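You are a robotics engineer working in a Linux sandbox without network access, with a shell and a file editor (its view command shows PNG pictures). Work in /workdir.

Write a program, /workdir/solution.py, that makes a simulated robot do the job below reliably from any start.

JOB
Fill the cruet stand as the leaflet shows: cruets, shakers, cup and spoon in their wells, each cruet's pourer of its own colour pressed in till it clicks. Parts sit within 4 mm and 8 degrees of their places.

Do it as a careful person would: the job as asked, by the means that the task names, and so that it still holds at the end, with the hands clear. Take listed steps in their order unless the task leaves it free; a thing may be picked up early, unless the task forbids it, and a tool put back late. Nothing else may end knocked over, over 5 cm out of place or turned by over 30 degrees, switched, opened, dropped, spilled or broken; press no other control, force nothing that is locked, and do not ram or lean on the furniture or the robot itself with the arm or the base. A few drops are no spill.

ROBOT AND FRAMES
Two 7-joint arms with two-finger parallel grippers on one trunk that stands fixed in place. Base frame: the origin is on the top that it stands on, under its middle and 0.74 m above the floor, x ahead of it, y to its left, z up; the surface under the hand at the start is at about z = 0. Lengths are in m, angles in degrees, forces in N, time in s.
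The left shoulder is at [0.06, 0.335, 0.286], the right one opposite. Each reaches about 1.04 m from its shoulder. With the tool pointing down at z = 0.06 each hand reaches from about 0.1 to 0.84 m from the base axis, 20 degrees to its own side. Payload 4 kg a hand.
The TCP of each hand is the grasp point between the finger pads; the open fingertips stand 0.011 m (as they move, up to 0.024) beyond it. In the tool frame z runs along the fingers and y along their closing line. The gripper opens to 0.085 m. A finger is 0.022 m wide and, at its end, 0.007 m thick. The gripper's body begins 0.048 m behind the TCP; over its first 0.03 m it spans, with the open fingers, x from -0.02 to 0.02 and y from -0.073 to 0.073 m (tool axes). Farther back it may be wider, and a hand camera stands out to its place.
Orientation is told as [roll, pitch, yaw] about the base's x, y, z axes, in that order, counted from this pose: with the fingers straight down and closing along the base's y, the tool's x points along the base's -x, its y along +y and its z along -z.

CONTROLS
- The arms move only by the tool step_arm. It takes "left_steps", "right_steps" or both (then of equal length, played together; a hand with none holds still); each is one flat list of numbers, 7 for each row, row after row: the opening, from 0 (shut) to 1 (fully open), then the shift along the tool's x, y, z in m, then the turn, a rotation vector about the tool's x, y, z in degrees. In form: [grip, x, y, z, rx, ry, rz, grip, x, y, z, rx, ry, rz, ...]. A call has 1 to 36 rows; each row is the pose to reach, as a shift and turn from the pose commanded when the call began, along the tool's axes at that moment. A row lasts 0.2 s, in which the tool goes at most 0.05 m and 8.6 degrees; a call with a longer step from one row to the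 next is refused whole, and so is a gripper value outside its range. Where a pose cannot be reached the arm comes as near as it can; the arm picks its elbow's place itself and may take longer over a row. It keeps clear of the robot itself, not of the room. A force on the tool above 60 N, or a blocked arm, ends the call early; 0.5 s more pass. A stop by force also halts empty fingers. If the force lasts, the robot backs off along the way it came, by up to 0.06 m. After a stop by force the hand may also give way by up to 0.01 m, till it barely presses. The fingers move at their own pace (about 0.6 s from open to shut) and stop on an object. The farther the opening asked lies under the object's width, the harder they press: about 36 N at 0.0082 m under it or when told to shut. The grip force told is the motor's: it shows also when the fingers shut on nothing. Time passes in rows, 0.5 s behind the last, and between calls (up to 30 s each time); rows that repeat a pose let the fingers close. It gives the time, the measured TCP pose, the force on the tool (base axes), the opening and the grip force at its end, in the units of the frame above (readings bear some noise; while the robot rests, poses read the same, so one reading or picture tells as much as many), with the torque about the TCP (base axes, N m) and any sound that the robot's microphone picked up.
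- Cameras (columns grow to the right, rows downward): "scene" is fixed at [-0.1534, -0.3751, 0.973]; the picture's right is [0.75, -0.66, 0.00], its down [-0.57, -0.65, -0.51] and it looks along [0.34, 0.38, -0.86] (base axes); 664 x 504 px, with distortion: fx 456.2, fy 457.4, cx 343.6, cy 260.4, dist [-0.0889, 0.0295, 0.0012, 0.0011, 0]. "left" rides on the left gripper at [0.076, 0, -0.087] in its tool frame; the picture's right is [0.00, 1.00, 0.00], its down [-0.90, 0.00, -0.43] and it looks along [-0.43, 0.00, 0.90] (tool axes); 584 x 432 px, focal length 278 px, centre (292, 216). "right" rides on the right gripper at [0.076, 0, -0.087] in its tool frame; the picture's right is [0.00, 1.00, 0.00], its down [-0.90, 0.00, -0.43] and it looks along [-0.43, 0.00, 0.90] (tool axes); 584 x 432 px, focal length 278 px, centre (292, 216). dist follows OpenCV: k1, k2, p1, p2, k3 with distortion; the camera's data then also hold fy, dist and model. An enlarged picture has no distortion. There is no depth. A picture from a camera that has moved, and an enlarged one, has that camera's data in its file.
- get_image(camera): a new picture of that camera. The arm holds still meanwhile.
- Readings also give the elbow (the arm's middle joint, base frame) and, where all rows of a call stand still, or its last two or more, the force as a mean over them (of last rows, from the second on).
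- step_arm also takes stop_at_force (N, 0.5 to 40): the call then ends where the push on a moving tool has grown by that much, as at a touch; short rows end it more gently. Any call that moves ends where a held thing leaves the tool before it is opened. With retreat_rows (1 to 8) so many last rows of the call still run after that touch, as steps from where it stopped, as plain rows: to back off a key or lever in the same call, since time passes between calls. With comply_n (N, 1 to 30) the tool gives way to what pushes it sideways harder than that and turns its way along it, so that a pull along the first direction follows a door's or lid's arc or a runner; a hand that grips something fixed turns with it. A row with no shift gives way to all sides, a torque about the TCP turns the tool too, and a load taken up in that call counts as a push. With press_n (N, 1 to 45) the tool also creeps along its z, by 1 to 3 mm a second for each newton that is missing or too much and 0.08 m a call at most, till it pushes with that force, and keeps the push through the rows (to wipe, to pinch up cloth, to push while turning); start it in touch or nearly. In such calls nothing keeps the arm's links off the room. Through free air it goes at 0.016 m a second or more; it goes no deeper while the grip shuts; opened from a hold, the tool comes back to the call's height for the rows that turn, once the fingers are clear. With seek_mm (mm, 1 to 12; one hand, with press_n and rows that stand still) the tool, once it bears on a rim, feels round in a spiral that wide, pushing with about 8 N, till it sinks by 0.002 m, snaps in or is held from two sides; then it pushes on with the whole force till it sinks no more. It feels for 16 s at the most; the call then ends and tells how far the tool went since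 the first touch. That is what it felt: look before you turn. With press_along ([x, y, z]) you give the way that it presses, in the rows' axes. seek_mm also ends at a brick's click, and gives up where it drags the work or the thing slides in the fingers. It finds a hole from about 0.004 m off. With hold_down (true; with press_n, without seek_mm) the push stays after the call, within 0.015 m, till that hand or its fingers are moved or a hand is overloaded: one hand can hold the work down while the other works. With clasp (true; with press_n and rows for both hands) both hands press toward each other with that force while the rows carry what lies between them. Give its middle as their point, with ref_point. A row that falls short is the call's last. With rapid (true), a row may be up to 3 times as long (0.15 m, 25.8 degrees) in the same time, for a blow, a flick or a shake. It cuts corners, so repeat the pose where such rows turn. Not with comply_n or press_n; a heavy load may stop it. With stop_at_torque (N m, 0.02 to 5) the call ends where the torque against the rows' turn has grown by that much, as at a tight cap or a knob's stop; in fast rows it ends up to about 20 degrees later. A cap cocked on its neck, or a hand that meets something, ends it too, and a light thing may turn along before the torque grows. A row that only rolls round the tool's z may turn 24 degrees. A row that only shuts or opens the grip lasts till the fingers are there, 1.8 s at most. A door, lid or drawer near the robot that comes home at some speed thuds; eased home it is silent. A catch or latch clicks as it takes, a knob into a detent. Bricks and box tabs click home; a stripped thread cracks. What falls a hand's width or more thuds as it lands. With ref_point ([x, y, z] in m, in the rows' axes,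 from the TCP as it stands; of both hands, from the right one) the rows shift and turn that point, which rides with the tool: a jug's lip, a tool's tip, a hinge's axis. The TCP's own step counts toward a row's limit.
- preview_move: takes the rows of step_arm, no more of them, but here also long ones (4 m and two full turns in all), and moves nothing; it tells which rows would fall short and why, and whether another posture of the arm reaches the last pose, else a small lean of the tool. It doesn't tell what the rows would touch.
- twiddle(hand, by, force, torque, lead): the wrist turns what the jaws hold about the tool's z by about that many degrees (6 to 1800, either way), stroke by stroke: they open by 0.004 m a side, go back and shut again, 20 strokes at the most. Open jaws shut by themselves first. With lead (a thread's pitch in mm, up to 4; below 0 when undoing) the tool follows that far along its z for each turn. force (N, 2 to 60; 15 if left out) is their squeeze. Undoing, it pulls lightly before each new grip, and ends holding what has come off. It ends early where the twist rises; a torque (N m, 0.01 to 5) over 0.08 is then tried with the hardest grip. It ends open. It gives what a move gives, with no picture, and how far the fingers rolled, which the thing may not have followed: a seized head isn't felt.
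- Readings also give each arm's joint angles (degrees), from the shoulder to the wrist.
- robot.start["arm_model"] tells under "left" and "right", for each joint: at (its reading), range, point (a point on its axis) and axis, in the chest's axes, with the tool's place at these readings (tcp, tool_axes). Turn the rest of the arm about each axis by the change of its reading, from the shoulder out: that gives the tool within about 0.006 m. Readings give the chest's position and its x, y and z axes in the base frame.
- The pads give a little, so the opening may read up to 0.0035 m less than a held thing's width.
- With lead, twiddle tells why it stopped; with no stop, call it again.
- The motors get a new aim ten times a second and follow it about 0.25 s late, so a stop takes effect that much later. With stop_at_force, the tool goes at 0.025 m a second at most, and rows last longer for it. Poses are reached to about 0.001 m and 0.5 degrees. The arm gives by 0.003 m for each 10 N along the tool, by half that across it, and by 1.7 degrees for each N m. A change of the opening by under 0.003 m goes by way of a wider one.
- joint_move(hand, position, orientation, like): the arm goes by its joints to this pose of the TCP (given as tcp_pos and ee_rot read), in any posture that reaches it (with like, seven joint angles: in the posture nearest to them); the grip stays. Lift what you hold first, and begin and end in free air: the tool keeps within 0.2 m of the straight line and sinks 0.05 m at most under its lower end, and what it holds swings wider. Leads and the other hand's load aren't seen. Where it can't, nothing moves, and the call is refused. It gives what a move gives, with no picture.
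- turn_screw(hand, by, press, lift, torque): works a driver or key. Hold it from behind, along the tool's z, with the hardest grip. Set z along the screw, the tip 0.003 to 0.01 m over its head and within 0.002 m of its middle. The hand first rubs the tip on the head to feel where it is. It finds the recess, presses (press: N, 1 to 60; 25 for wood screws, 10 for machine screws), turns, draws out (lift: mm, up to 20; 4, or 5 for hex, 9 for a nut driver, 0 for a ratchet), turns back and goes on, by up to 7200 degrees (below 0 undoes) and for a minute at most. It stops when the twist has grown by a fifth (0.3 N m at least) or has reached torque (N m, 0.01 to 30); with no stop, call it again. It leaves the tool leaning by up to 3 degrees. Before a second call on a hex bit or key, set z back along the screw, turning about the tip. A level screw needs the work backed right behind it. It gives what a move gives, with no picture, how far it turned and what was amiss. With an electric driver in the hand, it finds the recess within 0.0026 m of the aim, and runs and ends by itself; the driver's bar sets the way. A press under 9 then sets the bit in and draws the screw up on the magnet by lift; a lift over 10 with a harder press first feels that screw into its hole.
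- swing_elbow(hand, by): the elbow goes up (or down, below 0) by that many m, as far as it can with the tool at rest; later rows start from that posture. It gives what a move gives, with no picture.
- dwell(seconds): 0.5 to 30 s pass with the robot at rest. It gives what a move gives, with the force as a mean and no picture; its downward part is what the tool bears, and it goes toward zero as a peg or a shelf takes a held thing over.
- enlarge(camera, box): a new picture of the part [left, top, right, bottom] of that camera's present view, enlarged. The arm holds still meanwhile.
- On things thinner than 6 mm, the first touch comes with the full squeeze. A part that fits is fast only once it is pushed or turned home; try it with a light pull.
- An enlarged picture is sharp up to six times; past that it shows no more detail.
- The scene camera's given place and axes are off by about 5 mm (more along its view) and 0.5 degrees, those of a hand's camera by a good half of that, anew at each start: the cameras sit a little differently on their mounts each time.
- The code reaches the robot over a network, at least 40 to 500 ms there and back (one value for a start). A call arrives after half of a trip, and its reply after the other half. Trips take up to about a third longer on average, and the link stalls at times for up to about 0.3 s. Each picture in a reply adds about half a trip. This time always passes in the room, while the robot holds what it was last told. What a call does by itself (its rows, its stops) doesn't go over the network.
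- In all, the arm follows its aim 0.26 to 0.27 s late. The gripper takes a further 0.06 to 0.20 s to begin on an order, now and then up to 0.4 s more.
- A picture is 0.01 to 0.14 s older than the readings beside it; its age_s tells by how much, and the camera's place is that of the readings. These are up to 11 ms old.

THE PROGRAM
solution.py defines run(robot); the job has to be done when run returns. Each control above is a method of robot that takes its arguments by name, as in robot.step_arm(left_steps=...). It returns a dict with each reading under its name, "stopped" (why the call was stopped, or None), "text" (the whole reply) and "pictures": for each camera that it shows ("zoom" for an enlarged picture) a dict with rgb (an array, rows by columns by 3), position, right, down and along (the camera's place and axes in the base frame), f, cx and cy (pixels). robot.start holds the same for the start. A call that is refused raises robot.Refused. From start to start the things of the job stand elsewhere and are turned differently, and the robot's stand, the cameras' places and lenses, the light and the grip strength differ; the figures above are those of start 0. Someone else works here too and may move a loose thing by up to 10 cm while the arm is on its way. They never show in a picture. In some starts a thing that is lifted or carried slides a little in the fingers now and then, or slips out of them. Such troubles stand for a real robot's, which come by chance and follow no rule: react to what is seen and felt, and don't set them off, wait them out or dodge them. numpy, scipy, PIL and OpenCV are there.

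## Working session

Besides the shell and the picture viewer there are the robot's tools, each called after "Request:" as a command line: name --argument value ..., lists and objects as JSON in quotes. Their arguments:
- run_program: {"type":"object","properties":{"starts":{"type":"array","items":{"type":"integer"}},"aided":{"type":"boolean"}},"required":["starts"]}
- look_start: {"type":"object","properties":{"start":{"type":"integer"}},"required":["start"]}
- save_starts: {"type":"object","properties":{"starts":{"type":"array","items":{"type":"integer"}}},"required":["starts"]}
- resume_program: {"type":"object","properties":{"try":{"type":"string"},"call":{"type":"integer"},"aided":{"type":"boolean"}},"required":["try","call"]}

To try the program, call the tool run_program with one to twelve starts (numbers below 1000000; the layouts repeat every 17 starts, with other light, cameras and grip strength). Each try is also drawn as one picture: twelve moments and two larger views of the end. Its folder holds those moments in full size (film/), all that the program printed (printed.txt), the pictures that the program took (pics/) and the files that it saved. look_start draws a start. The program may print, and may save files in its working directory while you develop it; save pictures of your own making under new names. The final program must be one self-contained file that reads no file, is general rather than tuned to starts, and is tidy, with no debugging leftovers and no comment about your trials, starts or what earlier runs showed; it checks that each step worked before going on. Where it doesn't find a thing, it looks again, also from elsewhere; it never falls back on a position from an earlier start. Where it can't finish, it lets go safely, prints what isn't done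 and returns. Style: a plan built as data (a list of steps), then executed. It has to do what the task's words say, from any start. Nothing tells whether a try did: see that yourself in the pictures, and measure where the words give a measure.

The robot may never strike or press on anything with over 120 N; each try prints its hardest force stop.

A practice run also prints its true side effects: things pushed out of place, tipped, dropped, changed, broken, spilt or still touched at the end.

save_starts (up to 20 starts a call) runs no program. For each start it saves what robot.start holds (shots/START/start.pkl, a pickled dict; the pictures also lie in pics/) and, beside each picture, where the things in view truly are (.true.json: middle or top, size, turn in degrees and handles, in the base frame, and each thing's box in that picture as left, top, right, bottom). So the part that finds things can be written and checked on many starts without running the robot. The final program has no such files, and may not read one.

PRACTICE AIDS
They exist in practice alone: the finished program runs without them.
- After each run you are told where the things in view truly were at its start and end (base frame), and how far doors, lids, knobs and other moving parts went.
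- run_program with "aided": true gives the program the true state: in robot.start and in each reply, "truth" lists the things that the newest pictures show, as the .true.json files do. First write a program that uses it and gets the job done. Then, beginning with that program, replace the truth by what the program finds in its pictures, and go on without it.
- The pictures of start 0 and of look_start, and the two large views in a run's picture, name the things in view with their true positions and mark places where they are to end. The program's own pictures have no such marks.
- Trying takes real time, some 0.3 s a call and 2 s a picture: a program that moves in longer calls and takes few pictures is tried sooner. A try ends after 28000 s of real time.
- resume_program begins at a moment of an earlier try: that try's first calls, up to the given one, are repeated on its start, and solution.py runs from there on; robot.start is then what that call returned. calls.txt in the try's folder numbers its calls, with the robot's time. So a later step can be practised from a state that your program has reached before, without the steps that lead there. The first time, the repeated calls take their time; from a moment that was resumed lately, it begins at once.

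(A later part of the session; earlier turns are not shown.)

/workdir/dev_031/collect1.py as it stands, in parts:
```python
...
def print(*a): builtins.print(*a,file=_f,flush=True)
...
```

Request:
run_program --starts '[98,99,100,101,102,103,104,105,106,107,108,109]' --aided false

```text
start 98: the program ran to its end; ended at 1618 s after 925 calls; force stops 0; side effects: none; picture: runs/032_start98/film.png
truly, at the start (base frame, m): cruet stand middle [0.287, -0.031, 0.019], turned -94.0 degrees; oil cruet middle [0.194, 0.273, 0.059], turned 86.0 degrees; balsamic cruet middle [0.197, 0.353, 0.059], turned -113.0 degrees; lemon cruet middle [0.562, 0.264, 0.022], turned -90.0 degrees; syrup cruet middle [0.352, 0.422, 0.059], turned 96.0 degrees; steel mixing cup middle [0.178, -0.228, 0.028], turned -36.0 degrees; steel tablespoon middle [0.227, -0.448, 0.007], turned -144.0 degrees; salt shaker middle [0.434, 0.397, 0.035], turned -171.0 degrees; pepper shaker middle [0.357, 0.156, 0.047], turned 105.0 degrees; green pourer middle [0.306, -0.514, 0.029], turned 58.0 degrees; purple pourer middle [0.426, -0.044, 0.029], turned -107.0 degrees; yellow pourer middle [0.396, -0.292, 0.041], turned -114.0 degrees; orange pourer middle [0.489, -0.308, 0.029], turned -75.0 degrees; leaflet middle [0.609, -0.029, 0.133], turned -87.0 degrees; drying board middle [0.356, -0.337, 0.018], turned -90.0 degrees; bamboo board middle [0.356, 0.253, 0.006], turned -90.0 degrees
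truly, at the end (base frame, m): cruet stand middle [0.287, -0.031, 0.019], turned -94.0 degrees; oil cruet middle [0.336, 0.065, 0.073], turned -95.0 degrees; balsamic cruet middle [0.33, -0.001, 0.073], turned -95.0 degrees; lemon cruet middle [0.327, -0.069, 0.073], turned -93.0 degrees; syrup cruet middle [0.322, -0.135, 0.073], turned -96.0 degrees; steel mixing cup middle [0.259, 0.066, 0.042], turned 64.0 degrees; steel tablespoon middle [0.268, -0.004, 0.081], turned -96.0 degrees; salt shaker middle [0.254, -0.064, 0.049], turned -71.0 degrees; pepper shaker middle [0.249, -0.129, 0.049], turned 86.0 degrees; green pourer middle [0.336, 0.065, 0.147], turned -39.0 degrees; purple pourer middle [0.33, -0.001, 0.147], turned -157.0 degrees; yellow pourer middle [0.327, -0.069, 0.147], turned 33.0 degrees; orange pourer middle [0.322, -0.135, 0.147], turned -80.0 degrees
The cruet stand is filled.

start 99: the program ran to its end; ended at 1711 s after 1115 calls; force stops 0; side effects: none; picture: runs/032_start99/film.png
truly, at the start (base frame, m): cruet stand middle [0.235, 0.111, 0.019], turned -87.0 degrees; oil cruet middle [0.351, 0.381, 0.071], turned 152.0 degrees; balsamic cruet middle [0.275, 0.589, 0.059], turned -76.0 degrees; lemon cruet middle [0.52, 0.604, 0.022], turned -2.0 degrees; syrup cruet middle [0.453, 0.248, 0.059], turned 0.0 degrees; steel mixing cup middle [0.199, -0.317, 0.028], turned -129.0 degrees; steel tablespoon middle [0.464, -0.236, 0.008], turned -55.0 degrees; salt shaker middle [0.168, 0.379, 0.017], turned -89.0 degrees; pepper shaker middle [0.344, 0.466, 0.047], turned -45.0 degrees; green pourer middle [0.204, -0.084, 0.029], turned 133.0 degrees; purple pourer middle [0.424, -0.33, 0.029], turned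 -171.0 degrees; yellow pourer middle [0.398, -0.206, 0.041], turned -141.0 degrees; orange pourer middle [0.466, -0.108, 0.041], turned -124.0 degrees; leaflet middle [0.626, 0.12, 0.133], turned -89.0 degrees; drying board middle [0.356, -0.187, 0.018], turned -90.0 degrees; bamboo board middle [0.356, 0.403, 0.006], turned -90.0 degrees
truly, at the end (base frame, m): cruet stand middle [0.235, 0.111, 0.019], turned -87.0 degrees; oil cruet middle [0.271, 0.215, 0.073], turned -86.0 degrees; balsamic cruet middle [0.276, 0.147, 0.073], turned -90.0 degrees; lemon cruet middle [0.279, 0.08, 0.073], turned -87.0 degrees; syrup cruet middle [0.282, 0.012, 0.073], turned -88.0 degrees; steel mixing cup middle [0.194, 0.203, 0.042], turned 70.0 degrees; steel tablespoon middle [0.212, 0.136, 0.081], turned -87.0 degrees; salt shaker middle [0.208, 0.074, 0.049], turned -13.0 degrees; pepper shaker middle [0.21, 0.009, 0.049], turned 60.0 degrees; green pourer middle [0.271, 0.215, 0.147], turned -161.0 degrees; purple pourer middle [0.276, 0.147, 0.147], turned 102.0 degrees; yellow pourer middle [0.279, 0.08, 0.147], turned 19.0 degrees; orange pourer middle [0.282, 0.012, 0.147], turned 35.0 degrees
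the orange pourer slipped out of the fingers
the salt shaker may have been moved
the salt shaker may have been moved
The cruet stand is filled.

start 100: the program ran to its end; ended at 1628 s after 879 calls; force stops 0; side effects: none; picture: runs/032_start100/film.png
truly, at the start (base frame, m): cruet stand middle [0.245, 0.163, 0.019], turned 74.0 degrees; oil cruet middle [0.446, 0.524, 0.071], turned 14.0 degrees; balsamic cruet middle [0.376, 0.557, 0.071], turned 29.0 degrees; lemon cruet middle [0.185, 0.36, 0.059], turned 124.0 degrees; syrup cruet middle [0.47, 0.442, 0.071], turned 51.0 degrees; steel mixing cup middle [0.467, -0.166, 0.04], turned 125.0 degrees; steel tablespoon middle [0.371, -0.095, 0.016], turned 121.0 degrees; salt shaker middle [0.211, 0.513, 0.035], turned -54.0 degrees; pepper shaker middle [0.4, 0.273, 0.035], turned 129.0 degrees; green pourer middle [0.395, -0.276, 0.041], turned -96.0 degrees; purple pourer middle [0.474, -0.269, 0.041], turned -180.0 degrees; yellow pourer middle [0.451, -0.013, 0.029], turned -51.0 degrees; orange pourer middle [0.214, -0.149, 0.029], turned 45.0 degrees; leaflet middle [0.608, 0.132, 0.133], turned -88.0 degrees; drying board middle [0.35, -0.156, 0.018], turned -86.0 degrees; bamboo board middle [0.356, 0.453, 0.006], turned -90.0 degrees
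truly, at the end (base frame, m): cruet stand middle [0.245, 0.163, 0.019], turned 74.0 degrees; oil cruet middle [0.175, 0.079, 0.073], turned 73.0 degrees; balsamic cruet middle [0.195, 0.144, 0.073], turned 73.0 degrees; lemon cruet middle [0.214, 0.208, 0.073], turned 74.0 degrees; syrup cruet middle [0.232, 0.271, 0.073], turned 74.0 degrees; steel mixing cup middle [0.252, 0.063, 0.042], turned -162.0 degrees; steel tablespoon middle [0.258, 0.132, 0.081], turned 73.0 degrees; salt shaker middle [0.283, 0.19, 0.049], turned -145.0 degrees; pepper shaker middle [0.301, 0.25, 0.049], turned 38.0 degrees; green pourer middle [0.175, 0.079, 0.147], turned 23.0 degrees; purple pourer middle [0.195, 0.144, 0.147], turned -106.0 degrees; yellow pourer middle [0.214, 0.208, 0.147], turned 23.0 degrees; orange pourer middle [0.232, 0.271, 0.147], turned 163.0 degrees
the right arm was stopped on its way
The cruet stand is filled.

start 101: the program ran to its end; ended at 1889 s after 1198 calls; force stops 0; side effects: none; picture: runs/032_start101/film.png
truly, at the start (base frame, m): cruet stand middle [0.31, -0.008, 0.019], turned -20.0 degrees; oil cruet middle [0.329, 0.3, 0.071], turned 72.0 degrees; balsamic cruet middle [0.198, 0.312, 0.059], turned -16.0 degrees; lemon cruet middle [0.465, 0.455, 0.022], turned 1.0 degrees; syrup cruet middle [0.267, 0.201, 0.071], turned 91.0 degrees; steel mixing cup middle [0.255, -0.485, 0.028], turned -7.0 degrees; steel tablespoon middle [0.407, -0.493, 0.004], turned -112.0 degrees; salt shaker middle [0.248, 0.431, 0.035], turned 106.0 degrees; pepper shaker middle [0.32, 0.431, 0.017], turned -1.0 degrees; green pourer middle [0.158, -0.342, 0.013], turned -128.0 degrees; purple pourer middle [0.169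, -0.253, 0.013], turned -99.0 degrees; yellow pourer middle [0.323, -0.251, 0.041], turned 78.0 degrees; orange pourer middle [0.338, -0.169, 0.029], turned 73.0 degrees; leaflet middle [0.615, -0.07, 0.133], turned -92.0 degrees; drying board middle [0.346, -0.335, 0.018], turned -95.0 degrees; bamboo board middle [0.367, 0.254, 0.006], turned -89.0 degrees
truly, at the end (base frame, m): cruet stand middle [0.31, -0.008, 0.019], turned -20.0 degrees; oil cruet middle [0.229, 0.066, 0.073], turned -21.0 degrees; balsamic cruet middle [0.291, 0.043, 0.073], turned -18.0 degrees; lemon cruet middle [0.355, 0.021, 0.073], turned -20.0 degrees; syrup cruet middle [0.417, -0.003, 0.073], turned -21.0 degrees; steel mixing cup middle [0.21, -0.009, 0.042], turned -162.0 degrees; steel tablespoon middle [0.278, -0.02, 0.081], turned -19.0 degrees; salt shaker middle [0.333, -0.049, 0.049], turned -94.0 degrees; pepper shaker middle [0.393, -0.07, 0.049], turned -26.0 degrees; green pourer middle [0.229, 0.066, 0.147], turned -40.0 degrees; purple pourer middle [0.291, 0.043, 0.147], turned 13.0 degrees; yellow pourer middle [0.355, 0.021, 0.147], turned 103.0 degrees; orange pourer middle [0.417, -0.003, 0.147], turned 6.0 degrees
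The cruet stand is filled.

start 102: the program ran to its end; ended at 1550 s after 999 calls; force stops 0; side effects: none; picture: runs/032_start102/film.png
truly, at the start (base frame, m): cruet stand middle [0.322, 0.069, 0.019], turned -93.0 degrees; oil cruet middle [0.457, 0.24, 0.071], turned 36.0 degrees; balsamic cruet middle [0.39, 0.538, 0.059], turned 90.0 degrees; lemon cruet middle [0.2, 0.432, 0.059], turned 11.0 degrees; syrup cruet middle [0.262, 0.269, 0.071], turned -105.0 degrees; steel mixing cup middle [0.193, -0.181, 0.028], turned -32.0 degrees; steel tablespoon middle [0.288, -0.117, 0.024], turned 104.0 degrees; salt shaker middle [0.306, 0.335, 0.047], turned 127.0 degrees; pepper shaker middle [0.181, 0.206, 0.035], turned -59.0 degrees; green pourer middle [0.205, -0.346, 0.029], turned 59.0 degrees; purple pourer middle [0.488, -0.341, 0.041], turned -26.0 degrees; yellow pourer middle [0.2, -0.262, 0.029], turned 152.0 degrees; orange pourer middle [0.442, -0.252, 0.041], turned 15.0 degrees; leaflet middle [0.62, 0.042, 0.133], turned -92.0 degrees; drying board middle [0.372, -0.238, 0.018], turned -90.0 degrees; bamboo board middle [0.359, 0.361, 0.006], turned -90.0 degrees
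truly, at the end (base frame, m): cruet stand middle [0.322, 0.069, 0.019], turned -93.0 degrees; oil cruet middle [0.368, 0.167, 0.073], turned -91.0 degrees; balsamic cruet middle [0.364, 0.1, 0.073], turned -92.0 degrees; lemon cruet middle [0.362, 0.032, 0.073], turned -93.0 degrees; syrup cruet middle [0.358, -0.034, 0.073], turned -93.0 degrees; steel mixing cup middle [0.29, 0.165, 0.042], turned 100.0 degrees; steel tablespoon middle [0.301, 0.096, 0.081], turned -93.0 degrees; salt shaker middle [0.29, 0.033, 0.049], turned -116.0 degrees; pepper shaker middle [0.287, -0.029, 0.049], turned -77.0 degrees; green pourer middle [0.368, 0.167, 0.147], turned 75.0 degrees; purple pourer middle [0.364, 0.1, 0.147], turned 117.0 degrees; yellow pourer middle [0.362, 0.032, 0.147], turned 119.0 degrees; orange pourer middle [0.358, -0.034, 0.147], turned 162.0 degrees
the purple pourer slipped out of the fingers
The cruet stand is filled.

start 103: the program ran to its end; ended at 1886 s after 1203 calls; force stops 0; side effects: none; picture: runs/032_start103/film.png
truly, at the start (base frame, m): cruet stand middle [0.277, -0.098, 0.019], turned 2.0 degrees; oil cruet middle [0.289, 0.386, 0.059], turned -101.0 degrees; balsamic cruet middle [0.246, 0.464, 0.022], turned -134.0 degrees; lemon cruet middle [0.14, 0.165, 0.022], turned 92.0 degrees; syrup cruet middle [0.415, 0.348, 0.059], turned 166.0 degrees; steel mixing cup middle [0.459, -0.266, 0.04], turned -154.0 degrees; steel tablespoon middle [0.32, -0.506, 0.012], turned 3.0 degrees; salt shaker middle [0.28, 0.12, 0.047], turned -151.0 degrees; pepper shaker middle [0.436, 0.175, 0.047], turned -93.0 degrees; green pourer middle [0.42, -0.552, 0.029], turned -10.0 degrees; yellow pourer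 middle [0.349, -0.272, 0.025], turned -92.0 degrees; orange pourer middle [0.368, -0.295, 0.041], turned -51.0 degrees; drying board middle [0.354, -0.375, 0.018], turned -89.0 degrees; leaflet middle [0.63, -0.084, 0.133], turned -89.0 degrees; bamboo board middle [0.359, 0.199, 0.006], turned -90.0 degrees
truly, at the end (base frame, m): cruet stand middle [0.277, -0.098, 0.019], turned 2.0 degrees; oil cruet middle [0.174, -0.059, 0.073], turned 2.0 degrees; balsamic cruet middle [0.243, -0.057, 0.073], turned 1.0 degrees; lemon cruet middle [0.311, -0.055, 0.073], turned 3.0 degrees; syrup cruet middle [0.377, -0.053, 0.073], turned 2.0 degrees; steel mixing cup middle [0.186, -0.136, 0.042], turned 164.0 degrees; steel tablespoon middle [0.252, -0.12, 0.081], turned 2.0 degrees; salt shaker middle [0.315, -0.128, 0.049], turned -149.0 degrees; pepper shaker middle [0.378, -0.125, 0.049], turned -92.0 degrees; green pourer middle [0.174, -0.059, 0.147], turned 38.0 degrees; purple pourer middle [0.243, -0.057, 0.147], turned 80.0 degrees; yellow pourer middle [0.311, -0.055, 0.147], turned 71.0 degrees; orange pourer middle [0.377, -0.053, 0.147], turned -122.0 degrees
the right arm was stopped on its way
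The cruet stand is filled.

start 104: the program ran to its end; ended at 1697 s after 1061 calls; force stops 0; side effects: none; picture: runs/032_start104/film.png
truly, at the start (base frame, m): cruet stand middle [0.34, 0.125, 0.019], turned -179.0 degrees; oil cruet middle [0.348, 0.358, 0.071], turned -35.0 degrees; balsamic cruet middle [0.26, 0.287, 0.059], turned -123.0 degrees; lemon cruet middle [0.472, 0.262, 0.059], turned 93.0 degrees; syrup cruet middle [0.256, 0.628, 0.059], turned 91.0 degrees; steel mixing cup middle [0.326, -0.134, 0.04], turned -32.0 degrees; steel tablespoon middle [0.242, -0.253, 0.008], turned 53.0 degrees; salt shaker middle [0.392, 0.435, 0.047], turned -142.0 degrees; pepper shaker middle [0.174, 0.441, 0.018], turned 89.0 degrees; green pourer middle [0.405, 0.018, 0.013], turned 29.0 degrees; purple pourer middle [0.408, -0.063, 0.041], turned 114.0 degrees; yellow pourer middle [0.35, -0.276, 0.029], turned 102.0 degrees; orange pourer middle [0.337, 0.007, 0.029], turned 157.0 degrees; drying board middle [0.356, -0.137, 0.018], turned -90.0 degrees; leaflet middle [0.623, 0.101, 0.133], turned -92.0 degrees; bamboo board middle [0.356, 0.453, 0.006], turned -90.0 degrees
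truly, at the end (base frame, m): cruet stand middle [0.34, 0.125, 0.019], turned -179.0 degrees; oil cruet middle [0.441, 0.084, 0.073], turned 179.0 degrees; balsamic cruet middle [0.374, 0.085, 0.073], turned 180.0 degrees; lemon cruet middle [0.307, 0.083, 0.073], turned -179.0 degrees; syrup cruet middle [0.239, 0.082, 0.073], turned -178.0 degrees; steel mixing cup middle [0.433, 0.163, 0.042], turned 28.0 degrees; steel tablespoon middle [0.365, 0.148, 0.081], turned -179.0 degrees; salt shaker middle [0.304, 0.155, 0.049], turned 174.0 degrees; pepper shaker middle [0.24, 0.155, 0.049], turned -80.0 degrees; green pourer middle [0.441, 0.084, 0.147], turned 49.0 degrees; purple pourer middle [0.374, 0.085, 0.147], turned -171.0 degrees; yellow pourer middle [0.307, 0.083, 0.147], turned 148.0 degrees; orange pourer middle [0.239, 0.082, 0.147], turned -22.0 degrees
The cruet stand is filled.

start 105: the program ran to its end; ended at 1547 s after 955 calls; force stops 0; side effects: none; picture: runs/032_start105/film.png
truly, at the start (base frame, m): cruet stand middle [0.23, 0.01, 0.019], turned -86.0 degrees; oil cruet middle [0.193, 0.358, 0.059], turned 63.0 degrees; balsamic cruet middle [0.44, 0.121, 0.059], turned 148.0 degrees; lemon cruet middle [0.439, 0.312, 0.071], turned 39.0 degrees; syrup cruet middle [0.225, 0.233, 0.071], turned 13.0 degrees; steel mixing cup middle [0.549, -0.325, 0.026], turned -68.0 degrees; steel tablespoon middle [0.41, -0.168, 0.008], turned 56.0 degrees; salt shaker middle [0.461, 0.396, 0.047], turned 137.0 degrees; pepper shaker middle [0.455, 0.236, 0.047], turned -91.0 degrees; green pourer middle [0.183, -0.402, 0.029], turned -174.0 degrees; purple pourer middle [0.341, -0.39, 0.041], turned -53.0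 degrees; yellow pourer middle [0.27, -0.482, 0.013], turned 1.0 degrees; orange pourer middle [0.473, -0.146, 0.029], turned 105.0 degrees; leaflet middle [0.628, 0.0, 0.133], turned -90.0 degrees; drying board middle [0.357, -0.292, 0.018], turned -88.0 degrees; bamboo board middle [0.342, 0.315, 0.006], turned -88.0 degrees
truly, at the end (base frame, m): cruet stand middle [0.23, 0.01, 0.019], turned -86.0 degrees; oil cruet middle [0.265, 0.112, 0.073], turned -87.0 degrees; balsamic cruet middle [0.27, 0.046, 0.073], turned -87.0 degrees; lemon cruet middle [0.274, -0.02, 0.073], turned -89.0 degrees; syrup cruet middle [0.279, -0.088, 0.073], turned -86.0 degrees; steel mixing cup middle [0.188, 0.101, 0.042], turned -23.0 degrees; steel tablespoon middle [0.206, 0.035, 0.081], turned -86.0 degrees; salt shaker middle [0.204, -0.028, 0.049], turned 67.0 degrees; pepper shaker middle [0.207, -0.093, 0.049], turned -177.0 degrees; green pourer middle [0.265, 0.112, 0.147], turned 42.0 degrees; purple pourer middle [0.27, 0.046, 0.147], turned 129.0 degrees; yellow pourer middle [0.274, -0.02, 0.147], turned -75.0 degrees; orange pourer middle [0.279, -0.088, 0.147], turned -102.0 degrees
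the spoon may have been moved
The cruet stand is filled.

start 106: the program ran to its end; ended at 1678 s after 1043 calls; force stops 0; side effects: none; picture: runs/032_start106/film.png
truly, at the start (base frame, m): cruet stand middle [0.316, 0.058, 0.019], turned -90.0 degrees; oil cruet middle [0.208, 0.358, 0.059], turned 100.0 degrees; balsamic cruet middle [0.163, 0.403, 0.022], turned -84.0 degrees; lemon cruet middle [0.377, 0.336, 0.071], turned -17.0 degrees; syrup cruet middle [0.277, 0.26, 0.071], turned -115.0 degrees; steel mixing cup middle [0.345, -0.169, 0.04], turned 111.0 degrees; steel tablespoon middle [0.162, -0.132, 0.004], turned 129.0 degrees; salt shaker middle [0.546, 0.363, 0.017], turned -89.0 degrees; pepper shaker middle [0.356, 0.516, 0.035], turned 158.0 degrees; green pourer middle [0.332, -0.501, 0.013], turned -91.0 degrees; purple pourer middle [0.421, 0.143, 0.029], turned -76.0 degrees; yellow pourer middle [0.215, -0.331, 0.029], turned 5.0 degrees; orange pourer middle [0.45, -0.21, 0.041], turned -105.0 degrees; leaflet middle [0.615, 0.054, 0.133], turned -91.0 degrees; drying board middle [0.356, -0.237, 0.018], turned -90.0 degrees; bamboo board middle [0.362, 0.347, 0.006], turned -88.0 degrees
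truly, at the end (base frame, m): cruet stand middle [0.316, 0.058, 0.019], turned -90.0 degrees; oil cruet middle [0.359, 0.158, 0.073], turned -90.0 degrees; balsamic cruet middle [0.359, 0.091, 0.073], turned -90.0 degrees; lemon cruet middle [0.358, 0.024, 0.073], turned -88.0 degrees; syrup cruet middle [0.358, -0.042, 0.073], turned -89.0 degrees; steel mixing cup middle [0.28, 0.152, 0.042], turned 96.0 degrees; steel tablespoon middle [0.295, 0.084, 0.081], turned -90.0 degrees; salt shaker middle [0.287, 0.022, 0.049], turned 22.0 degrees; pepper shaker middle [0.285, -0.043, 0.049], turned -98.0 degrees; green pourer middle [0.359, 0.158, 0.147], turned -86.0 degrees; purple pourer middle [0.359, 0.091, 0.147], turned 29.0 degrees; yellow pourer middle [0.358, 0.024, 0.147], turned -39.0 degrees; orange pourer middle [0.358, -0.042, 0.147], turned -151.0 degrees
the salt shaker may have been moved
The cruet stand is filled.

start 107: the program ran to its end; ended at 1856 s after 1160 calls; force stops 0; side effects: none; picture: runs/032_start107/film.png
truly, at the start (base frame, m): cruet stand middle [0.259, 0.023, 0.019], turned -180.0 degrees; oil cruet middle [0.195, 0.394, 0.059], turned -83.0 degrees; balsamic cruet middle [0.352, 0.318, 0.071], turned 159.0 degrees; lemon cruet middle [0.462, 0.39, 0.071], turned -171.0 degrees; syrup cruet middle [0.324, 0.533, 0.059], turned -133.0 degrees; steel mixing cup middle [0.368, -0.133, 0.04], turned 174.0 degrees; steel tablespoon middle [0.462, -0.283, 0.016], turned -6.0 degrees; salt shaker middle [0.467, 0.184, 0.035], turned 45.0 degrees; pepper shaker middle [0.452, 0.533, 0.017], turned 2.0 degrees; green pourer middle [0.467, -0.099, 0.041], turned 100.0 degrees; purple pourer middle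 [0.332, -0.313, 0.041], turned -160.0 degrees; yellow pourer middle [0.48, -0.156, 0.041], turned -123.0 degrees; orange pourer middle [0.452, -0.027, 0.029], turned 24.0 degrees; drying board middle [0.358, -0.209, 0.018], turned -97.0 degrees; bamboo board middle [0.347, 0.358, 0.006], turned -89.0 degrees; leaflet middle [0.628, 0.064, 0.133], turned -89.0 degrees
truly, at the end (base frame, m): cruet stand middle [0.259, 0.023, 0.019], turned -180.0 degrees; oil cruet middle [0.359, -0.019, 0.073], turned -180.0 degrees; balsamic cruet middle [0.292, -0.02, 0.073], turned -180.0 degrees; lemon cruet middle [0.226, -0.021, 0.073], turned 179.0 degrees; syrup cruet middle [0.158, -0.02, 0.073], turned -179.0 degrees; steel mixing cup middle [0.352, 0.058, 0.042], turned -141.0 degrees; steel tablespoon middle [0.285, 0.045, 0.081], turned -180.0 degrees; salt shaker middle [0.222, 0.054, 0.049], turned 176.0 degrees; pepper shaker middle [0.158, 0.052, 0.049], turned 151.0 degrees; green pourer middle [0.359, -0.019, 0.147], turned 102.0 degrees; purple pourer middle [0.292, -0.02, 0.147], turned -129.0 degrees; yellow pourer middle [0.226, -0.021, 0.147], turned 56.0 degrees; orange pourer middle [0.158, -0.02, 0.147], turned 10.0 degrees
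the salt shaker slipped out of the fingers
the salt shaker slipped out of the fingers
the pepper shaker may have been moved
the spoon may have been moved
The cruet stand is filled.

start 108: the program ran to its end; ended at 1687 s after 1049 calls; force stops 0; side effects: none; picture: runs/032_start108/film.png
truly, at the start (base frame, m): cruet stand middle [0.35, 0.039, 0.019], turned -16.0 degrees; oil cruet middle [0.257, 0.556, 0.022], turned 1.0 degrees; balsamic cruet middle [0.554, 0.353, 0.022], turned 90.0 degrees; lemon cruet middle [0.206, 0.364, 0.059], turned 126.0 degrees; syrup cruet middle [0.322, 0.413, 0.071], turned 23.0 degrees; steel mixing cup middle [0.438, -0.236, 0.04], turned 23.0 degrees; steel tablespoon middle [0.345, -0.36, 0.014], turned -9.0 degrees; salt shaker middle [0.179, 0.506, 0.018], turned -94.0 degrees; pepper shaker middle [0.187, 0.236, 0.035], turned 128.0 degrees; green pourer middle [0.438, -0.134, 0.041], turned 120.0 degrees; purple pourer middle [0.297, -0.386, 0.013], turned -43.0 degrees; yellow pourer middle [0.201, -0.372, 0.029], turned -170.0 degrees; orange pourer middle [0.18, -0.257, 0.029], turned 92.0 degrees; drying board middle [0.356, -0.237, 0.018], turned -90.0 degrees; leaflet middle [0.619, 0.03, 0.133], turned -90.0 degrees; bamboo board middle [0.356, 0.353, 0.006], turned -90.0 degrees
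truly, at the end (base frame, m): cruet stand middle [0.35, 0.039, 0.019], turned -16.0 degrees; oil cruet middle [0.265, 0.108, 0.073], turned -15.0 degrees; balsamic cruet middle [0.329, 0.09, 0.073], turned -15.0 degrees; lemon cruet middle [0.395, 0.07, 0.073], turned -19.0 degrees; syrup cruet middle [0.458, 0.05, 0.073], turned -17.0 degrees; steel mixing cup middle [0.25, 0.032, 0.042], turned 66.0 degrees; steel tablespoon middle [0.318, 0.025, 0.081], turned -16.0 degrees; salt shaker middle [0.376, -0.001, 0.049], turned -155.0 degrees; pepper shaker middle [0.438, -0.019, 0.049], turned 81.0 degrees; green pourer middle [0.265, 0.108, 0.147], turned 136.0 degrees; purple pourer middle [0.329, 0.09, 0.147], turned -127.0 degrees; yellow pourer middle [0.395, 0.07, 0.147], turned -143.0 degrees; orange pourer middle [0.458, 0.05, 0.147], turned 104.0 degrees
The cruet stand is filled.

start 109: the program ran to its end; ended at 1771 s after 1005 calls; force stops 0; side effects: none; picture: runs/032_start109/film.png
truly, at the start (base frame, m): cruet stand middle [0.308, -0.05, 0.019], turned -90.0 degrees; oil cruet middle [0.322, 0.376, 0.071], turned -121.0 degrees; balsamic cruet middle [0.558, 0.319, 0.022], turned -88.0 degrees; lemon cruet middle [0.206, 0.342, 0.059], turned 25.0 degrees; syrup cruet middle [0.453, 0.398, 0.071], turned -167.0 degrees; steel mixing cup middle [0.388, -0.488, 0.033], turned 177.0 degrees; steel tablespoon middle [0.332, -0.369, 0.016], turned 146.0 degrees; salt shaker middle [0.301, 0.116, 0.034], turned -176.0 degrees; pepper shaker middle [0.172, 0.167, 0.018], turned -85.0 degrees; green pourer middle [0.194, -0.028, 0.029], turned -140.0 degrees; purple pourer middle [0.456, 0.01, 0.029], turned 173.0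 degrees; yellow pourer middle [0.438, -0.195, 0.029], turned -117.0 degrees; orange pourer middle [0.389, -0.356, 0.041], turned 40.0 degrees; leaflet middle [0.613, -0.071, 0.133], turned -93.0 degrees; drying board middle [0.347, -0.335, 0.018], turned -92.0 degrees; bamboo board middle [0.359, 0.272, 0.006], turned -86.0 degrees
truly, at the end (base frame, m): cruet stand middle [0.308, -0.05, 0.019], turned -90.0 degrees; oil cruet middle [0.351, 0.05, 0.073], turned -92.0 degrees; balsamic cruet middle [0.349, -0.016, 0.073], turned -88.0 degrees; lemon cruet middle [0.351, -0.083, 0.073], turned -89.0 degrees; syrup cruet middle [0.35, -0.151, 0.073], turned -89.0 degrees; steel mixing cup middle [0.271, 0.043, 0.042], turned -32.0 degrees; steel tablespoon middle [0.286, -0.025, 0.081], turned -89.0 degrees; salt shaker middle [0.279, -0.087, 0.049], turned 109.0 degrees; pepper shaker middle [0.278, -0.15, 0.049], turned 98.0 degrees; green pourer middle [0.351, 0.05, 0.147], turned 114.0 degrees; purple pourer middle [0.349, -0.016, 0.147], turned 173.0 degrees; yellow pourer middle [0.351, -0.083, 0.147], turned -163.0 degrees; orange pourer middle [0.35, -0.151, 0.147], turned -5.0 degrees
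the pepper shaker may have been moved
The cruet stand is filled.
```

```bash
cd /workdir && ls runs/032_start100 && cat runs/032_start100/printed.txt && grep -n -i "stop" runs/032_start100/calls.txt | head -20; echo; grep -n -i "stop" runs/032_start103/calls.txt | head -20; grep -n "was stopped on its way" -B32 -A12 solution.py
```

```text
calls.txt
film
film.png
pics
printed.txt
solution.py
the right arm was stopped on its way
The cruet stand is filled.

1230-        if self.load is not None and self.width < width - 4.5 * MM:
1231-            self.load = self.slid()
1232-        return reply
1233-
1234-    def travel(self, tool, posture):
1235-        """Go to a tool pose in free air by the joints, with the other arm out of the way."""
1236-        if tool is not self.parking[0] and self.partner.load is None:
1237-            self.partner.park()
1238-        for stride, direct in ((45, True), (20, True), (20, False), (12, False)):
1239-            if not (way := Router(self, posture).way(direct)):
1240-                break
1241-            stops = [q for a, b in itertools.pairwise(way) for q in steps(a, b, stride)[1:]]
1242-            with contextlib.suppress(Refusal):
1243-                for q in stops[:-1]:
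1244-                    self.swing(self.kinematics.forward(q)[2], q)
1245-                self.swing(tool, posture)
1246-                self.order("dwell", seconds=0.5)
1247-                return
1248-        self.dead_ends = np.vstack([self.dead_ends, posture])
1249-        raise NoWay(f"the {self.hand} arm finds no way")
1250-
1251-    def swing(self, tool, posture, may_return=True):
1252-        """One move by the joints; an arm that meets something goes back to where it began."""
1253-        before = self.tool, self.posture
1254-        angles = Rotation.from_matrix(tool[:3, :3] @ DOWN).as_euler("xyz", degrees=True)
1255-        reply = self.order("joint_move", hand=self.hand, position=tool[:3, 3].tolist(),
1256-                           orientation=angles.tolist(), like=posture.tolist())
1257-        if reply["stopped"] and "left the tool" in reply["stopped"]:
1258-            self.swing(tool, posture, may_return)
1259-        elif reply["stopped"] and may_return:
1260-            self.bumps = np.vstack([self.bumps, self.posture])
1261-            self.swing(*before, may_return=False)
1262:            raise Mishap(f"the {self.hand} arm was stopped on its way")
1263-
1264-    def rows(self, rows, **options):
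1265-        rows = np.column_stack([np.full(len(rows), self.opening / FULL_OPENING), rows])
1266-        return self.order("step_arm", **{f"{self.hand}_steps": rows.ravel().tolist()}, **options)
1267-
1268-    def through(self, tools, **options):
1269-        """Go through tool poses that lie close together."""
1270-        moves = inverse(self.tool) @ tools
1271-        return self.rows(np.hstack([moves[:, :3, 3], np.degrees(to_vector(moves[:, :3, :3]))]), **options)
1272-
1273-    def move(self, tool, pace=0.02, **options):
1274-        """Go straight to a nearby tool pose."""
```

View /workdir/runs/032_start103/film.png

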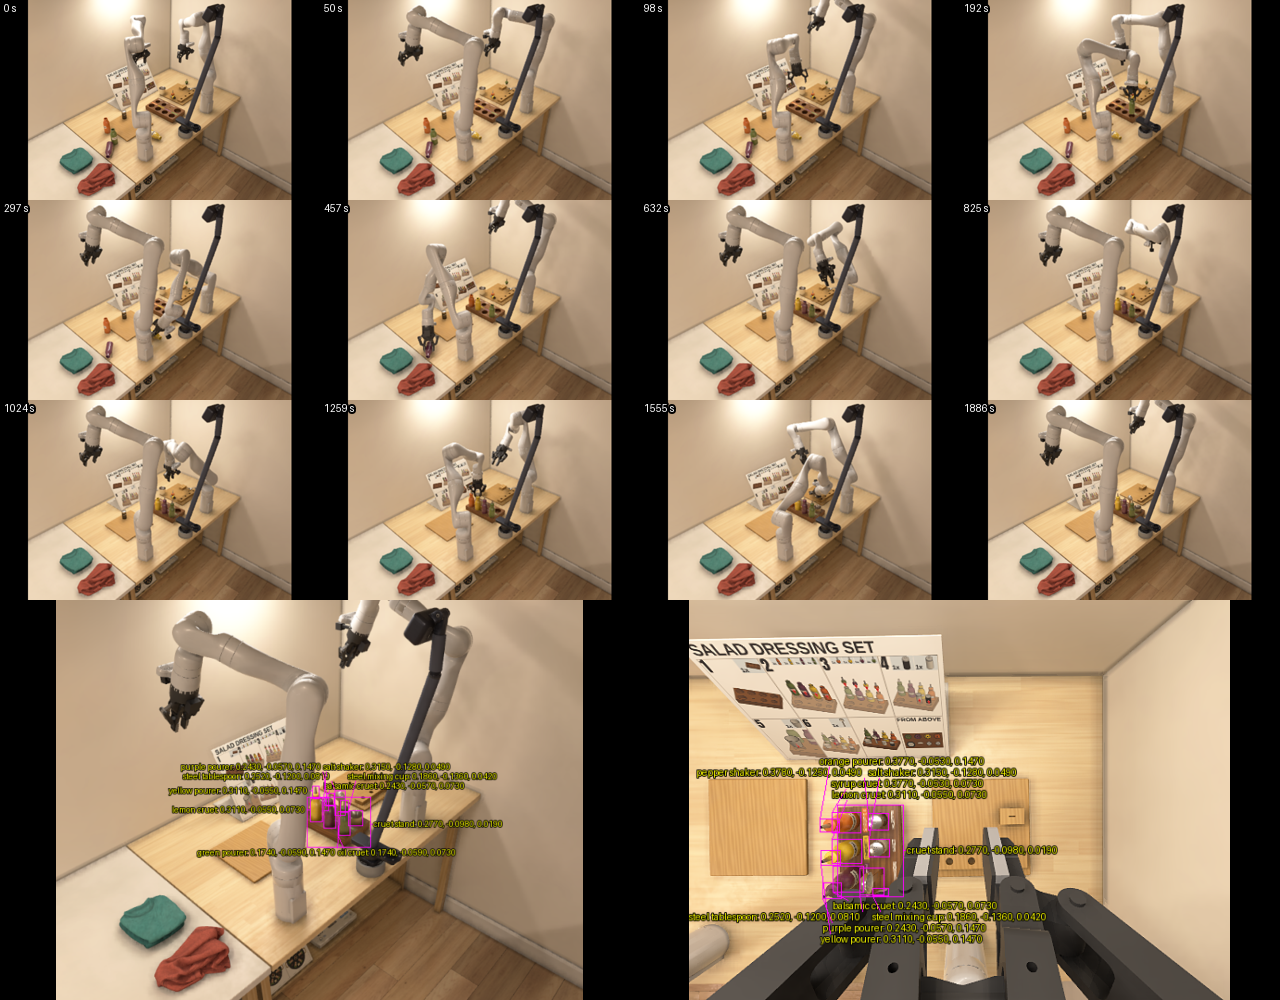

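```bash
cd /workdir && head -30 runs/032_start100/calls.txt | cut -c1-260; ls runs/032_start100/pics | head; ls runs/032_start100/pics | wc -l; cat clean_rp.py | head -60
```

```text
1 2.1 s joint_move
2 4.0 s joint_move
3 5.9 s joint_move
4 8.0 s joint_move
5 10.4 s joint_move
6 12.9 s joint_move
7 14.2 s dwell
8 15.7 s joint_move
9 18.8 s joint_move
10 22.0 s joint_move
11 25.1 s joint_move
12 28.3 s joint_move
13 29.8 s dwell
14 30.1 s get_image
15 33.5 s joint_move
16 34.8 s dwell
17 35.3 s get_image
18 38.2 s joint_move
19 40.9 s joint_move
20 42.2 s dwell
21 42.6 s get_image
22 45.2 s joint_move
23 47.5 s joint_move
24 48.9 s dwell
25 49.3 s get_image
26 52.0 s joint_move
27 54.6 s joint_move
28 56.0 s dwell
29 59.0 s joint_move
30 61.9 s joint_move
000_left.json
000_left.png
000_right.json
000_right.png
000_scene.json
000_scene.png
018_left.json
018_left.png
022_left.json
022_left.png
378
"""views from the pics of a clean run (hand assumed open and empty)"""
from dv import *
import json
def run_views(name, start, numbers=None):
    S=pickle.load(open(f'/workdir/shots/{start}/start.pkl','rb'))
    j=Job(Fake(S)); lens={a.hand:a.lens for a in j.arms}; V=[]
    for f in sorted(glob.glob(f'/workdir/runs/{name}/pics/*.json')):
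        n,h=f.split('/')[-1][:-5].split('_')[:2]
        if int(n)==0 or h not in HANDS or numbers and int(n) not in numbers: continue
        P=json.load(open(f)); P['rgb']=cv2.imread(f[:-5]+'.png')[...,::-1].copy()
        cam=frame(P['position'],Rotation.from_matrix(np.transpose([P['right'],P['down'],P['along']])).as_matrix())
        tool=cam@inverse(lens[h].mount); a=j.arms[HANDS.index(h)]
        q=a.posture_for([tool],[])
        body=np.vstack([TRUNK,placed(tool,np.vstack([finger_capsules(0.085),PALM]))]+([a.kinematics.capsules(q[1])[:3]] if q else [])+[a.partner.parked_body])
        v=View(P,lens[h],tool,body); v.raw=P['rgb']; v.hand=h; v.number=int(n); V.append(v)
    return j,V
```

```bash
cd /workdir && cat > tmp/v032.py <<'EOF'
import numpy as np
# stand (x,y,yaw); oil, bals, lemon, syrup (x,y,yaw); cup; spoon(x,y,yaw); salt; pepper
D={
98:[(.287,-.031,-94),(.336,.065,-95),(.33,-.001,-95),(.327,-.069,-93),(.322,-.135,-96),(.259,.066),(.268,-.004,-96),(.254,-.064),(.249,-.129)],
99:[(.235,.111,-87),(.271,.215,-86),(.276,.147,-90),(.279,.08,-87),(.282,.012,-88),(.194,.203),(.212,.136,-87),(.208,.074),(.21,.009)],
100:[(.245,.163,74),(.175,.079,73),(.195,.144,73),(.214,.208,74),(.232,.271,74),(.252,.063),(.258,.132,73),(.283,.19),(.301,.25)],
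101:[(.31,-.008,-20),(.229,.066,-21),(.291,.043,-18),(.355,.021,-20),(.417,-.003,-21),(.21,-.009),(.278,-.02,-19),(.333,-.049),(.393,-.07)],
102:[(.322,.069,-93),(.368,.167,-91),(.364,.1,-92),(.362,.032,-93),(.358,-.034,-93),(.29,.165),(.301,.096,-93),(.29,.033),(.287,-.029)],
103:[(.277,-.098,2),(.174,-.059,2),(.243,-.057,1),(.311,-.055,3),(.377,-.053,2),(.186,-.136),(.252,-.12,2),(.315,-.128),(.378,-.125)],
104:[(.34,.125,-179),(.441,.084,179),(.374,.085,180),(.307,.083,-179),(.239,.082,-178),(.433,.163),(.365,.148,-179),(.304,.155),(.24,.155)],
105:[(.23,.01,-86),(.265,.112,-87),(.27,.046,-87),(.274,-.02,-89),(.279,-.088,-86),(.188,.101),(.206,.035,-86),(.204,-.028),(.207,-.093)],
106:[(.316,.058,-90),(.359,.158,-90),(.359,.091,-90),(.358,.024,-88),(.358,-.042,-89),(.28,.152),(.295,.084,-90),(.287,.022),(.285,-.043)],
107:[(.259,.023,-180),(.359,-.019,-180),(.292,-.02,-180),(.226,-.021,179),(.158,-.02,-179),(.352,.058),(.285,.045,-180),(.222,.054),(.158,.052)],
108:[(.35,.039,-16),(.265,.108,-15),(.329,.09,-15),(.395,.07,-19),(.458,.05,-17),(.25,.032),(.318,.025,-16),(.376,-.001),(.438,-.019)],
109:[(.308,-.05,-90),(.351,.05,-92),(.349,-.016,-88),(.351,-.083,-89),(.35,-.151,-89),(.271,.043),(.286,-.025,-89),(.279,-.087),(.278,-.15)],
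}
W=[(-100.5,42),(-33.5,42),(33.5,42),(100.5,42),(-94,-36),(-26,-22.5),(36,-30),(100,-30)]
for s,r in D.items():
    x,y,a=r[0];c,n=np.cos(np.radians(a)),np.sin(np.radians(a))
    e=[];t=[]
    for p,w in zip(r[1:],W):
        d=(np.array(p[:2])-(x,y))*1000
        l=np.array([c*d[0]+n*d[1],-n*d[0]+c*d[1]])
        e.append(np.hypot(*(l-w)))
        if len(p)>2:t.append(abs((p[2]-a+180)%360-180))
    print(s,np.round(e,1),'max mm %.1f'%max(e),'max deg',max(t))
EOF
python tmp/v032.py
```

```text
98 [1.3 1.3 1.7 0.8 1.5 1.7 1.  1.1] max mm 1.7 max deg 2
99 [1.6 0.9 0.4 0.9 0.1 0.9 1.2 0.6] max mm 1.6 max deg 3
100 [2.2 1.7 1.2 0.4 1.7 1.5 1.  0.9] max mm 2.2 max deg 1
101 [0.9 1.9 1.3 1.8 0.9 0.3 0.8 0.8] max mm 1.9 max deg 2
102 [1.2 1.7 1.4 0.8 1.  0.2 1.6 0.4] max mm 1.7 max deg 2
103 [1.2 1.  2.  1.1 2.1 1.4 1.6 0.5] max mm 2.1 max deg 1
104 [0.8 1.4 0.6 1.5 0.5 0.6 0.8 1.8] max mm 1.8 max deg 2
105 [1.2 0.6 0.5 0.7 0.5 0.7 1.4 1.2] max mm 1.4 max deg 3
106 [1.1 1.1 0.5 0.5 0.  1.5 1.  1.4] max mm 1.5 max deg 2
107 [0.5 1.1 2.1 1.1 1.4 0.5 1.4 1.4] max mm 2.1 max deg 1
108 [0.9 1.4 1.2 1.7 1.7 0.9 1.3 1.6] max mm 1.7 max deg 3
109 [1.1 1.1 1.1 0.5 1.4 1.1 1.4 0. ] max mm 1.4 max deg 2
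```

```bash
cd /workdir && cat > tmp/seq.py <<'EOF'
import sys
for run in sys.argv[1:]:
    L=[l.split() for l in open(f'runs/{run}/calls.txt')]
    t0=0;out=[]
    for l in L:
        n,t,name=int(l[0]),float(l[1]),l[3]
        out.append((n,t,t-t0,name,' '.join(l[4:])));t0=t
    print(run,set(o[4] for o in out))
    # joint_move runs
    i=0
    while i<len(out):
        if out[i][3]=='joint_move':
            j=i
            while j<len(out) and out[j][3]=='joint_move': j+=1
            nxt=out[j][3] if j<len(out) else None
            d=[round(o[2],1) for o in out[i:j]]
            if nxt!='dwell' or max(d[1:]+[0])>4.2 or len(d)>7: print(out[i][0],out[i][1],d,nxt)
            i=j
        else:i+=1
EOF
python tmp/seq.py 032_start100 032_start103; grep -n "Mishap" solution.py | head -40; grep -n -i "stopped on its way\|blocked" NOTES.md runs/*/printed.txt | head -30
```

```text
032_start100 {''}
532 990.5 [3.4, 2.3, 2.6, 1.7, 5.2, 2.9, 3.1, 3.2, 3.1] dwell
032_start103 {''}
381 602.4 [3.3, 2.7, 2.7, 2.6, 2.4, 2.4, 2.0, 2.0] dwell
391 623.3 [3.0, 9.2, 1.9, 1.7, 1.8, 1.7, 1.8, 1.7, 1.7, 1.8, 1.8, 1.7, 1.8, 1.8, 1.7, 1.8] dwell
487 771.7 [4.2, 2.5, 2.7, 2.1, 1.6, 1.6, 1.6, 1.6, 1.7, 1.5, 1.6, 2.0, 1.6, 1.4, 1.7, 1.7, 1.7, 1.7, 1.6, 1.8, 1.7] dwell
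510 813.0 [4.6, 1.7, 1.8, 1.6, 1.6, 1.7, 1.6, 1.6, 1.5, 1.5, 1.8, 1.4, 1.6, 1.5] dwell
971 1500.4 [9.4, 2.5, 2.3, 3.6, 3.2, 1.8, 1.7, 1.7, 1.6] dwell
981 1521.2 [1.3, 1.7, 1.6, 1.8, 2.0, 2.0, 1.9, 1.6, 1.4] dwell
1087 1704.5 [15.3, 2.3, 2.0, 1.2, 2.7, 2.4, 2.2, 2.4, 2.4] dwell
1044:class Mishap(Exception):
1048:class Refusal(Mishap):
1052:class NoWay(Mishap):
1229:            raise Mishap(f"the {lost.name} slipped out of the fingers")
1262:            raise Mishap(f"the {self.hand} arm was stopped on its way")
1291:            raise Mishap(f"the {self.hand} arm falls short")
1997:        raise Mishap(f"the {name} is not to be found")
2029:            raise Mishap(f"the fingers missed the {part.name}")
2042:            raise Mishap(f"the {part.name} may have been moved")
2054:                raise Mishap(f"no way to hand the {giver.load.name} over")
2092:            raise Mishap(f"no room to put the {part.name}")
2166:        raise Mishap(f"the {name} could not be put down")
2175:            with contextlib.suppress(Mishap):
2199:            raise Mishap(f"no way to take the {part.name}")
2211:            raise Mishap(f"no way to press the {pourer.name}")
2224:            raise Mishap(f"no way to turn the {part.name}")
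2301:            raise Mishap("the stand and its leaflet are not to be found")
2389:            with contextlib.suppress(Mishap):
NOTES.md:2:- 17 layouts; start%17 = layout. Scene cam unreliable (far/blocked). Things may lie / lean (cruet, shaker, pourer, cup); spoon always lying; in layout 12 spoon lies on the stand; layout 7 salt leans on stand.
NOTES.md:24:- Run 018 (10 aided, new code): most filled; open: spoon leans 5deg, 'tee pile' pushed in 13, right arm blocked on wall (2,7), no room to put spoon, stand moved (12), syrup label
runs/004_start4/printed.txt:9:jmove right [ 0.3873 -0.5211  0.1636] err mm [ 88.8 191.5 136.8] deg [-2.99 -8.28 16.  ] stopped (right hand): the arm was blocked (upper arm on something outside); the commanded pose is now the measured one q [-40.2  30.1 -66.   86.2  27.7  83.8 149. ] t 21.7
runs/004_start4/printed.txt:10:move right [ 0.3873 -0.5211  0.1636] err mm [ 79.7 171.  119.4] deg [-3.18 -7.3  14.65] stopped in row 3 (right hand): the arm was blocked (upper arm on something outside); the commanded pose is now the measured one q [-43.3  30.4 -65.5  89.3  27.9  81.6 149.6] t 22.8
runs/017_start14/printed.txt:6:2640s the right arm stopped on its way: stopped (right hand): the held thing left the tool; the commanded pose is no
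runs/018_start2/printed.txt:1:1116s the right arm stopped on its way: stopped (right hand): the arm was blocked; the commanded pose is now the mea
runs/018_start2/printed.txt:2:1142s the right arm stopped on its way: stopped (right hand): the arm was blocked (upper arm on something outside); 
runs/018_start7/printed.txt:1:1224s the right arm stopped on its way: stopped (right hand): the arm was blocked; the commanded pose is now the mea
runs/019_start36/printed.txt:2:221s the left arm was stopped on its way
runs/019_start44/printed.txt:3:1735s the right arm was stopped on its way
runs/032_start100/printed.txt:1:the right arm was stopped on its way
runs/032_start103/printed.txt:1:the right arm was stopped on its way
```

```bash
cd /workdir && cat dev/x_debug.py | head -80; cat build.sh; grep -n "^class \|^def " solution.py
```

```text
# ================================================================ development logging (not part of the final program)
import functools, pickle, time, traceback
_log = open("log.txt", "w", buffering=1)
_state = dict(clock=0, truth={}, stack=[], views=0, job=None)
_dump = open("views.pkl", "wb")
_TRUE = {"cup": "steel mixing cup", "spoon": "steel tablespoon", "stand": "cruet stand"}
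np.set_printoptions(precision=1, suppress=True, linewidth=200)
_print = print
PATIENCE, _CAP = 2400, 2800


def _say(*a):
    _log.write("%6.1f %s%s\n" % (_state["clock"], " " * len(_state["stack"]), " ".join(str(x) for x in a)))


class _Cap(BaseException):
    pass


def print(*a):
    _say("PRINT", *a)
    if isinstance(a[0], Exception) and not isinstance(a[0], Mishap):
        _log.write(traceback.format_exc())
        _print("BUG", traceback.format_exc()[-300:])
    seen = _state.setdefault("printed", set())
    if str(a[0]) not in seen and (len(seen) < 7 or str(a[0]).startswith(("Not", "The"))):
        _print("%.0fs" % _state["clock"], *(str(x)[:110] for x in a))
    seen.add(str(a[0]))


def _err(thing):
    t = _state["truth"].get(_TRUE.get(thing.name, thing.name))
    if t is None or thing.pose is None:
        return ""
    tilt = angle(thing.pose[:3, 2], EZ)
    if thing.shape is SPOON:
        tilt = angle(-thing.pose[:3, 1], EZ)
    return " err%s tilt %.0f/%s yaw %.0f/%s" % ((thing.centre - t["centre"]) * 1e3, tilt, t["tilt"], heading(thing.pose), t["yaw"])


def _show(x):
    if isinstance(x, Thing):
        return x.name if x.pose is None else "%s@%s%s" % (x.name, np.round(x.centre * 1e3), _err(x))
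    if isinstance(x, Pick):
        return "Pick(%s c%.1f slant%.0f w%.0f z%.0f rest%s)" % (x.arm.hand, x.cost, angle(x.grasp.tool[:3, 2], -EZ), x.grasp.width * 1e3, x.grasp.tool[2, 3] * 1e3, "RELAY" if x.relayed else None if x.rest is None else np.round(x.rest[:3, 3] * 1e3))
    if isinstance(x, Place):
        return "Place(c%.1f %s yaw%.0f)" % (x.cost, np.round(x.goal[:3, 3] * 1e3), heading(x.goal))
    if isinstance(x, Arm):
        return x.hand
    if isinstance(x, View):
        return "v%d" % x.number
    if isinstance(x, (list, tuple)):
        if len(x) > 4 and isinstance(x[0], (str, View)):
            return "[%s..%s]" % (_show(x[0]), _show(x[-1]))
        return "[" + ",".join(_show(y) for y in x) + "]"
    if isinstance(x, np.ndarray) and x.shape == (4, 4):
        return "P%s" % np.round(x[:3, 3] * 1e3)
    if isinstance(x, (float, np.floating)):
        return "%.2f" % x
    return str(x)[:40] if isinstance(x, (str, bool, np.bool_, int, type(None))) else "."


def _wrap(cls, name, enter=True, after=None):
    inner = getattr(cls, name)

    @functools.wraps(inner)
    def outer(self, *a, **k):
        if enter:
            _say(">", name, *map(_show, a))
        _state["stack"].append(name)
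        t0 = time.process_time()
        try:
            r = inner(self, *a, **k)
        finally:
            _state["stack"].pop()
        more = after(self, r, *a) if after else ""
        if r is not None or more or not enter:
            _say("<", name, _show(a[0]) if a and not enter else "", "=", _show(r), more, "cpu%.0f" % (time.process_time() - t0))
#!/bin/bash
# build.sh [extra files]: concatenates the pieces into solution.py
cd /workdir; cat dev/p[0-9]_*.py "$@" > solution.py; python -c "import ast;ast.parse(open('solution.py').read())" && wc -l solution.py
22:def norm(v):
26:def unit(v):
31:def turn(axis, degrees):
38:def from_vector(v):
42:def to_vector(rotation):
46:def angle(a, b):
50:def wrap(degrees):
54:def frame(position=(0, 0, 0), rotation=np.eye(3)):
62:def flat(x, y, yaw=0.0, z=0.0):
66:def heading(pose):
70:def inverse(pose):
75:def carry(pose, points):
80:def local(pose, points):
84:def shifted(pose, shift):
88:def between(a, b, share):
95:def apart(a, b):
100:def grid(*axes):
109:def ring(count):
113:def circle(x, y, z, radius, side=1):
118:def line(a, b, out, spacing=8):
125:def rectangle(x0, x1, y0, y1, z, spacing=8):
130:def patch(places, normals):
134:def disc(z, radius):
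138:def moved(pose, marks):
145:def beyond(*gaps):
151:class Shape:
166:class Blocks(Shape):
189:class Easel(Shape):
206:class Round(Shape):
249:class Spoon(Shape):
307:def fingertip(width):
312:def finger_capsules(width):
330:def placed(pose, capsules):
334:def beads(capsules):
344:def hand_capsules(width):
348:def hand_beads(width):
353:class Kinematics:
440:class Thing:
478:def colour(rgb):
483:def tone_cells(rgb):
488:class Lens:
517:def sample(image, pixels):
524:class View:
619:def fit(thing, views, freedom, reaches, others=(), lens=None):
661:def leeway(shift, lift, tilt, yaw):
677:def by_worth(entries):
681:def edge_marks(thing, view, others):
693:def support(thing, views, others):
715:class Votes:
753:def fringe(places):
759:def find_furniture(thing, views, others, bounds):
782:def find_pushed(stand, contents, views, others):
793:def calibrated(stand, views):
811:def table_ends(views):
829:def clearance(points, things, most=0.09):
840:def ground(places, things):
847:def unrest(thing, others):
854:def merit(thing, views, others):
859:def showing(views, thing, count=5):
865:def settle(thing, views, others, reaches=NEAR_SEARCH):
877:def polish(thing, views, others):
890:def leaning(tilts, step=15, roll=0):
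895:def attitudes(shape):
903:def find_part(part, views, others, region):
953:def find_parts(parts, views, others, region):
969:def in_fingers(held, tool, pads, views, others):
995:def labelled(cruet, views, others):
1025:def all_things():
1044:class Mishap(Exception):
1048:class Refusal(Mishap):
1052:class NoWay(Mishap):
1059:class Room:
1096:def capsule_gaps(points, capsules):
1106:class Arm:
1320:def steps(a, b, stride):
1324:class Router:
1453:def grasps(shape):
1463:def backed(tool, distance=BACK_OFF):
1467:def rolled(shape, pose):
1472:def ranked(costs):
1477:class Planner:
1689:def towards(direction):
1694:def viewpoint(arm, target, points, distance, earlier, slope, wish=None):
1753:def overhead(x, y, z, lean, yaw=180):
1757:class Job:
2397:def run(robot):
```

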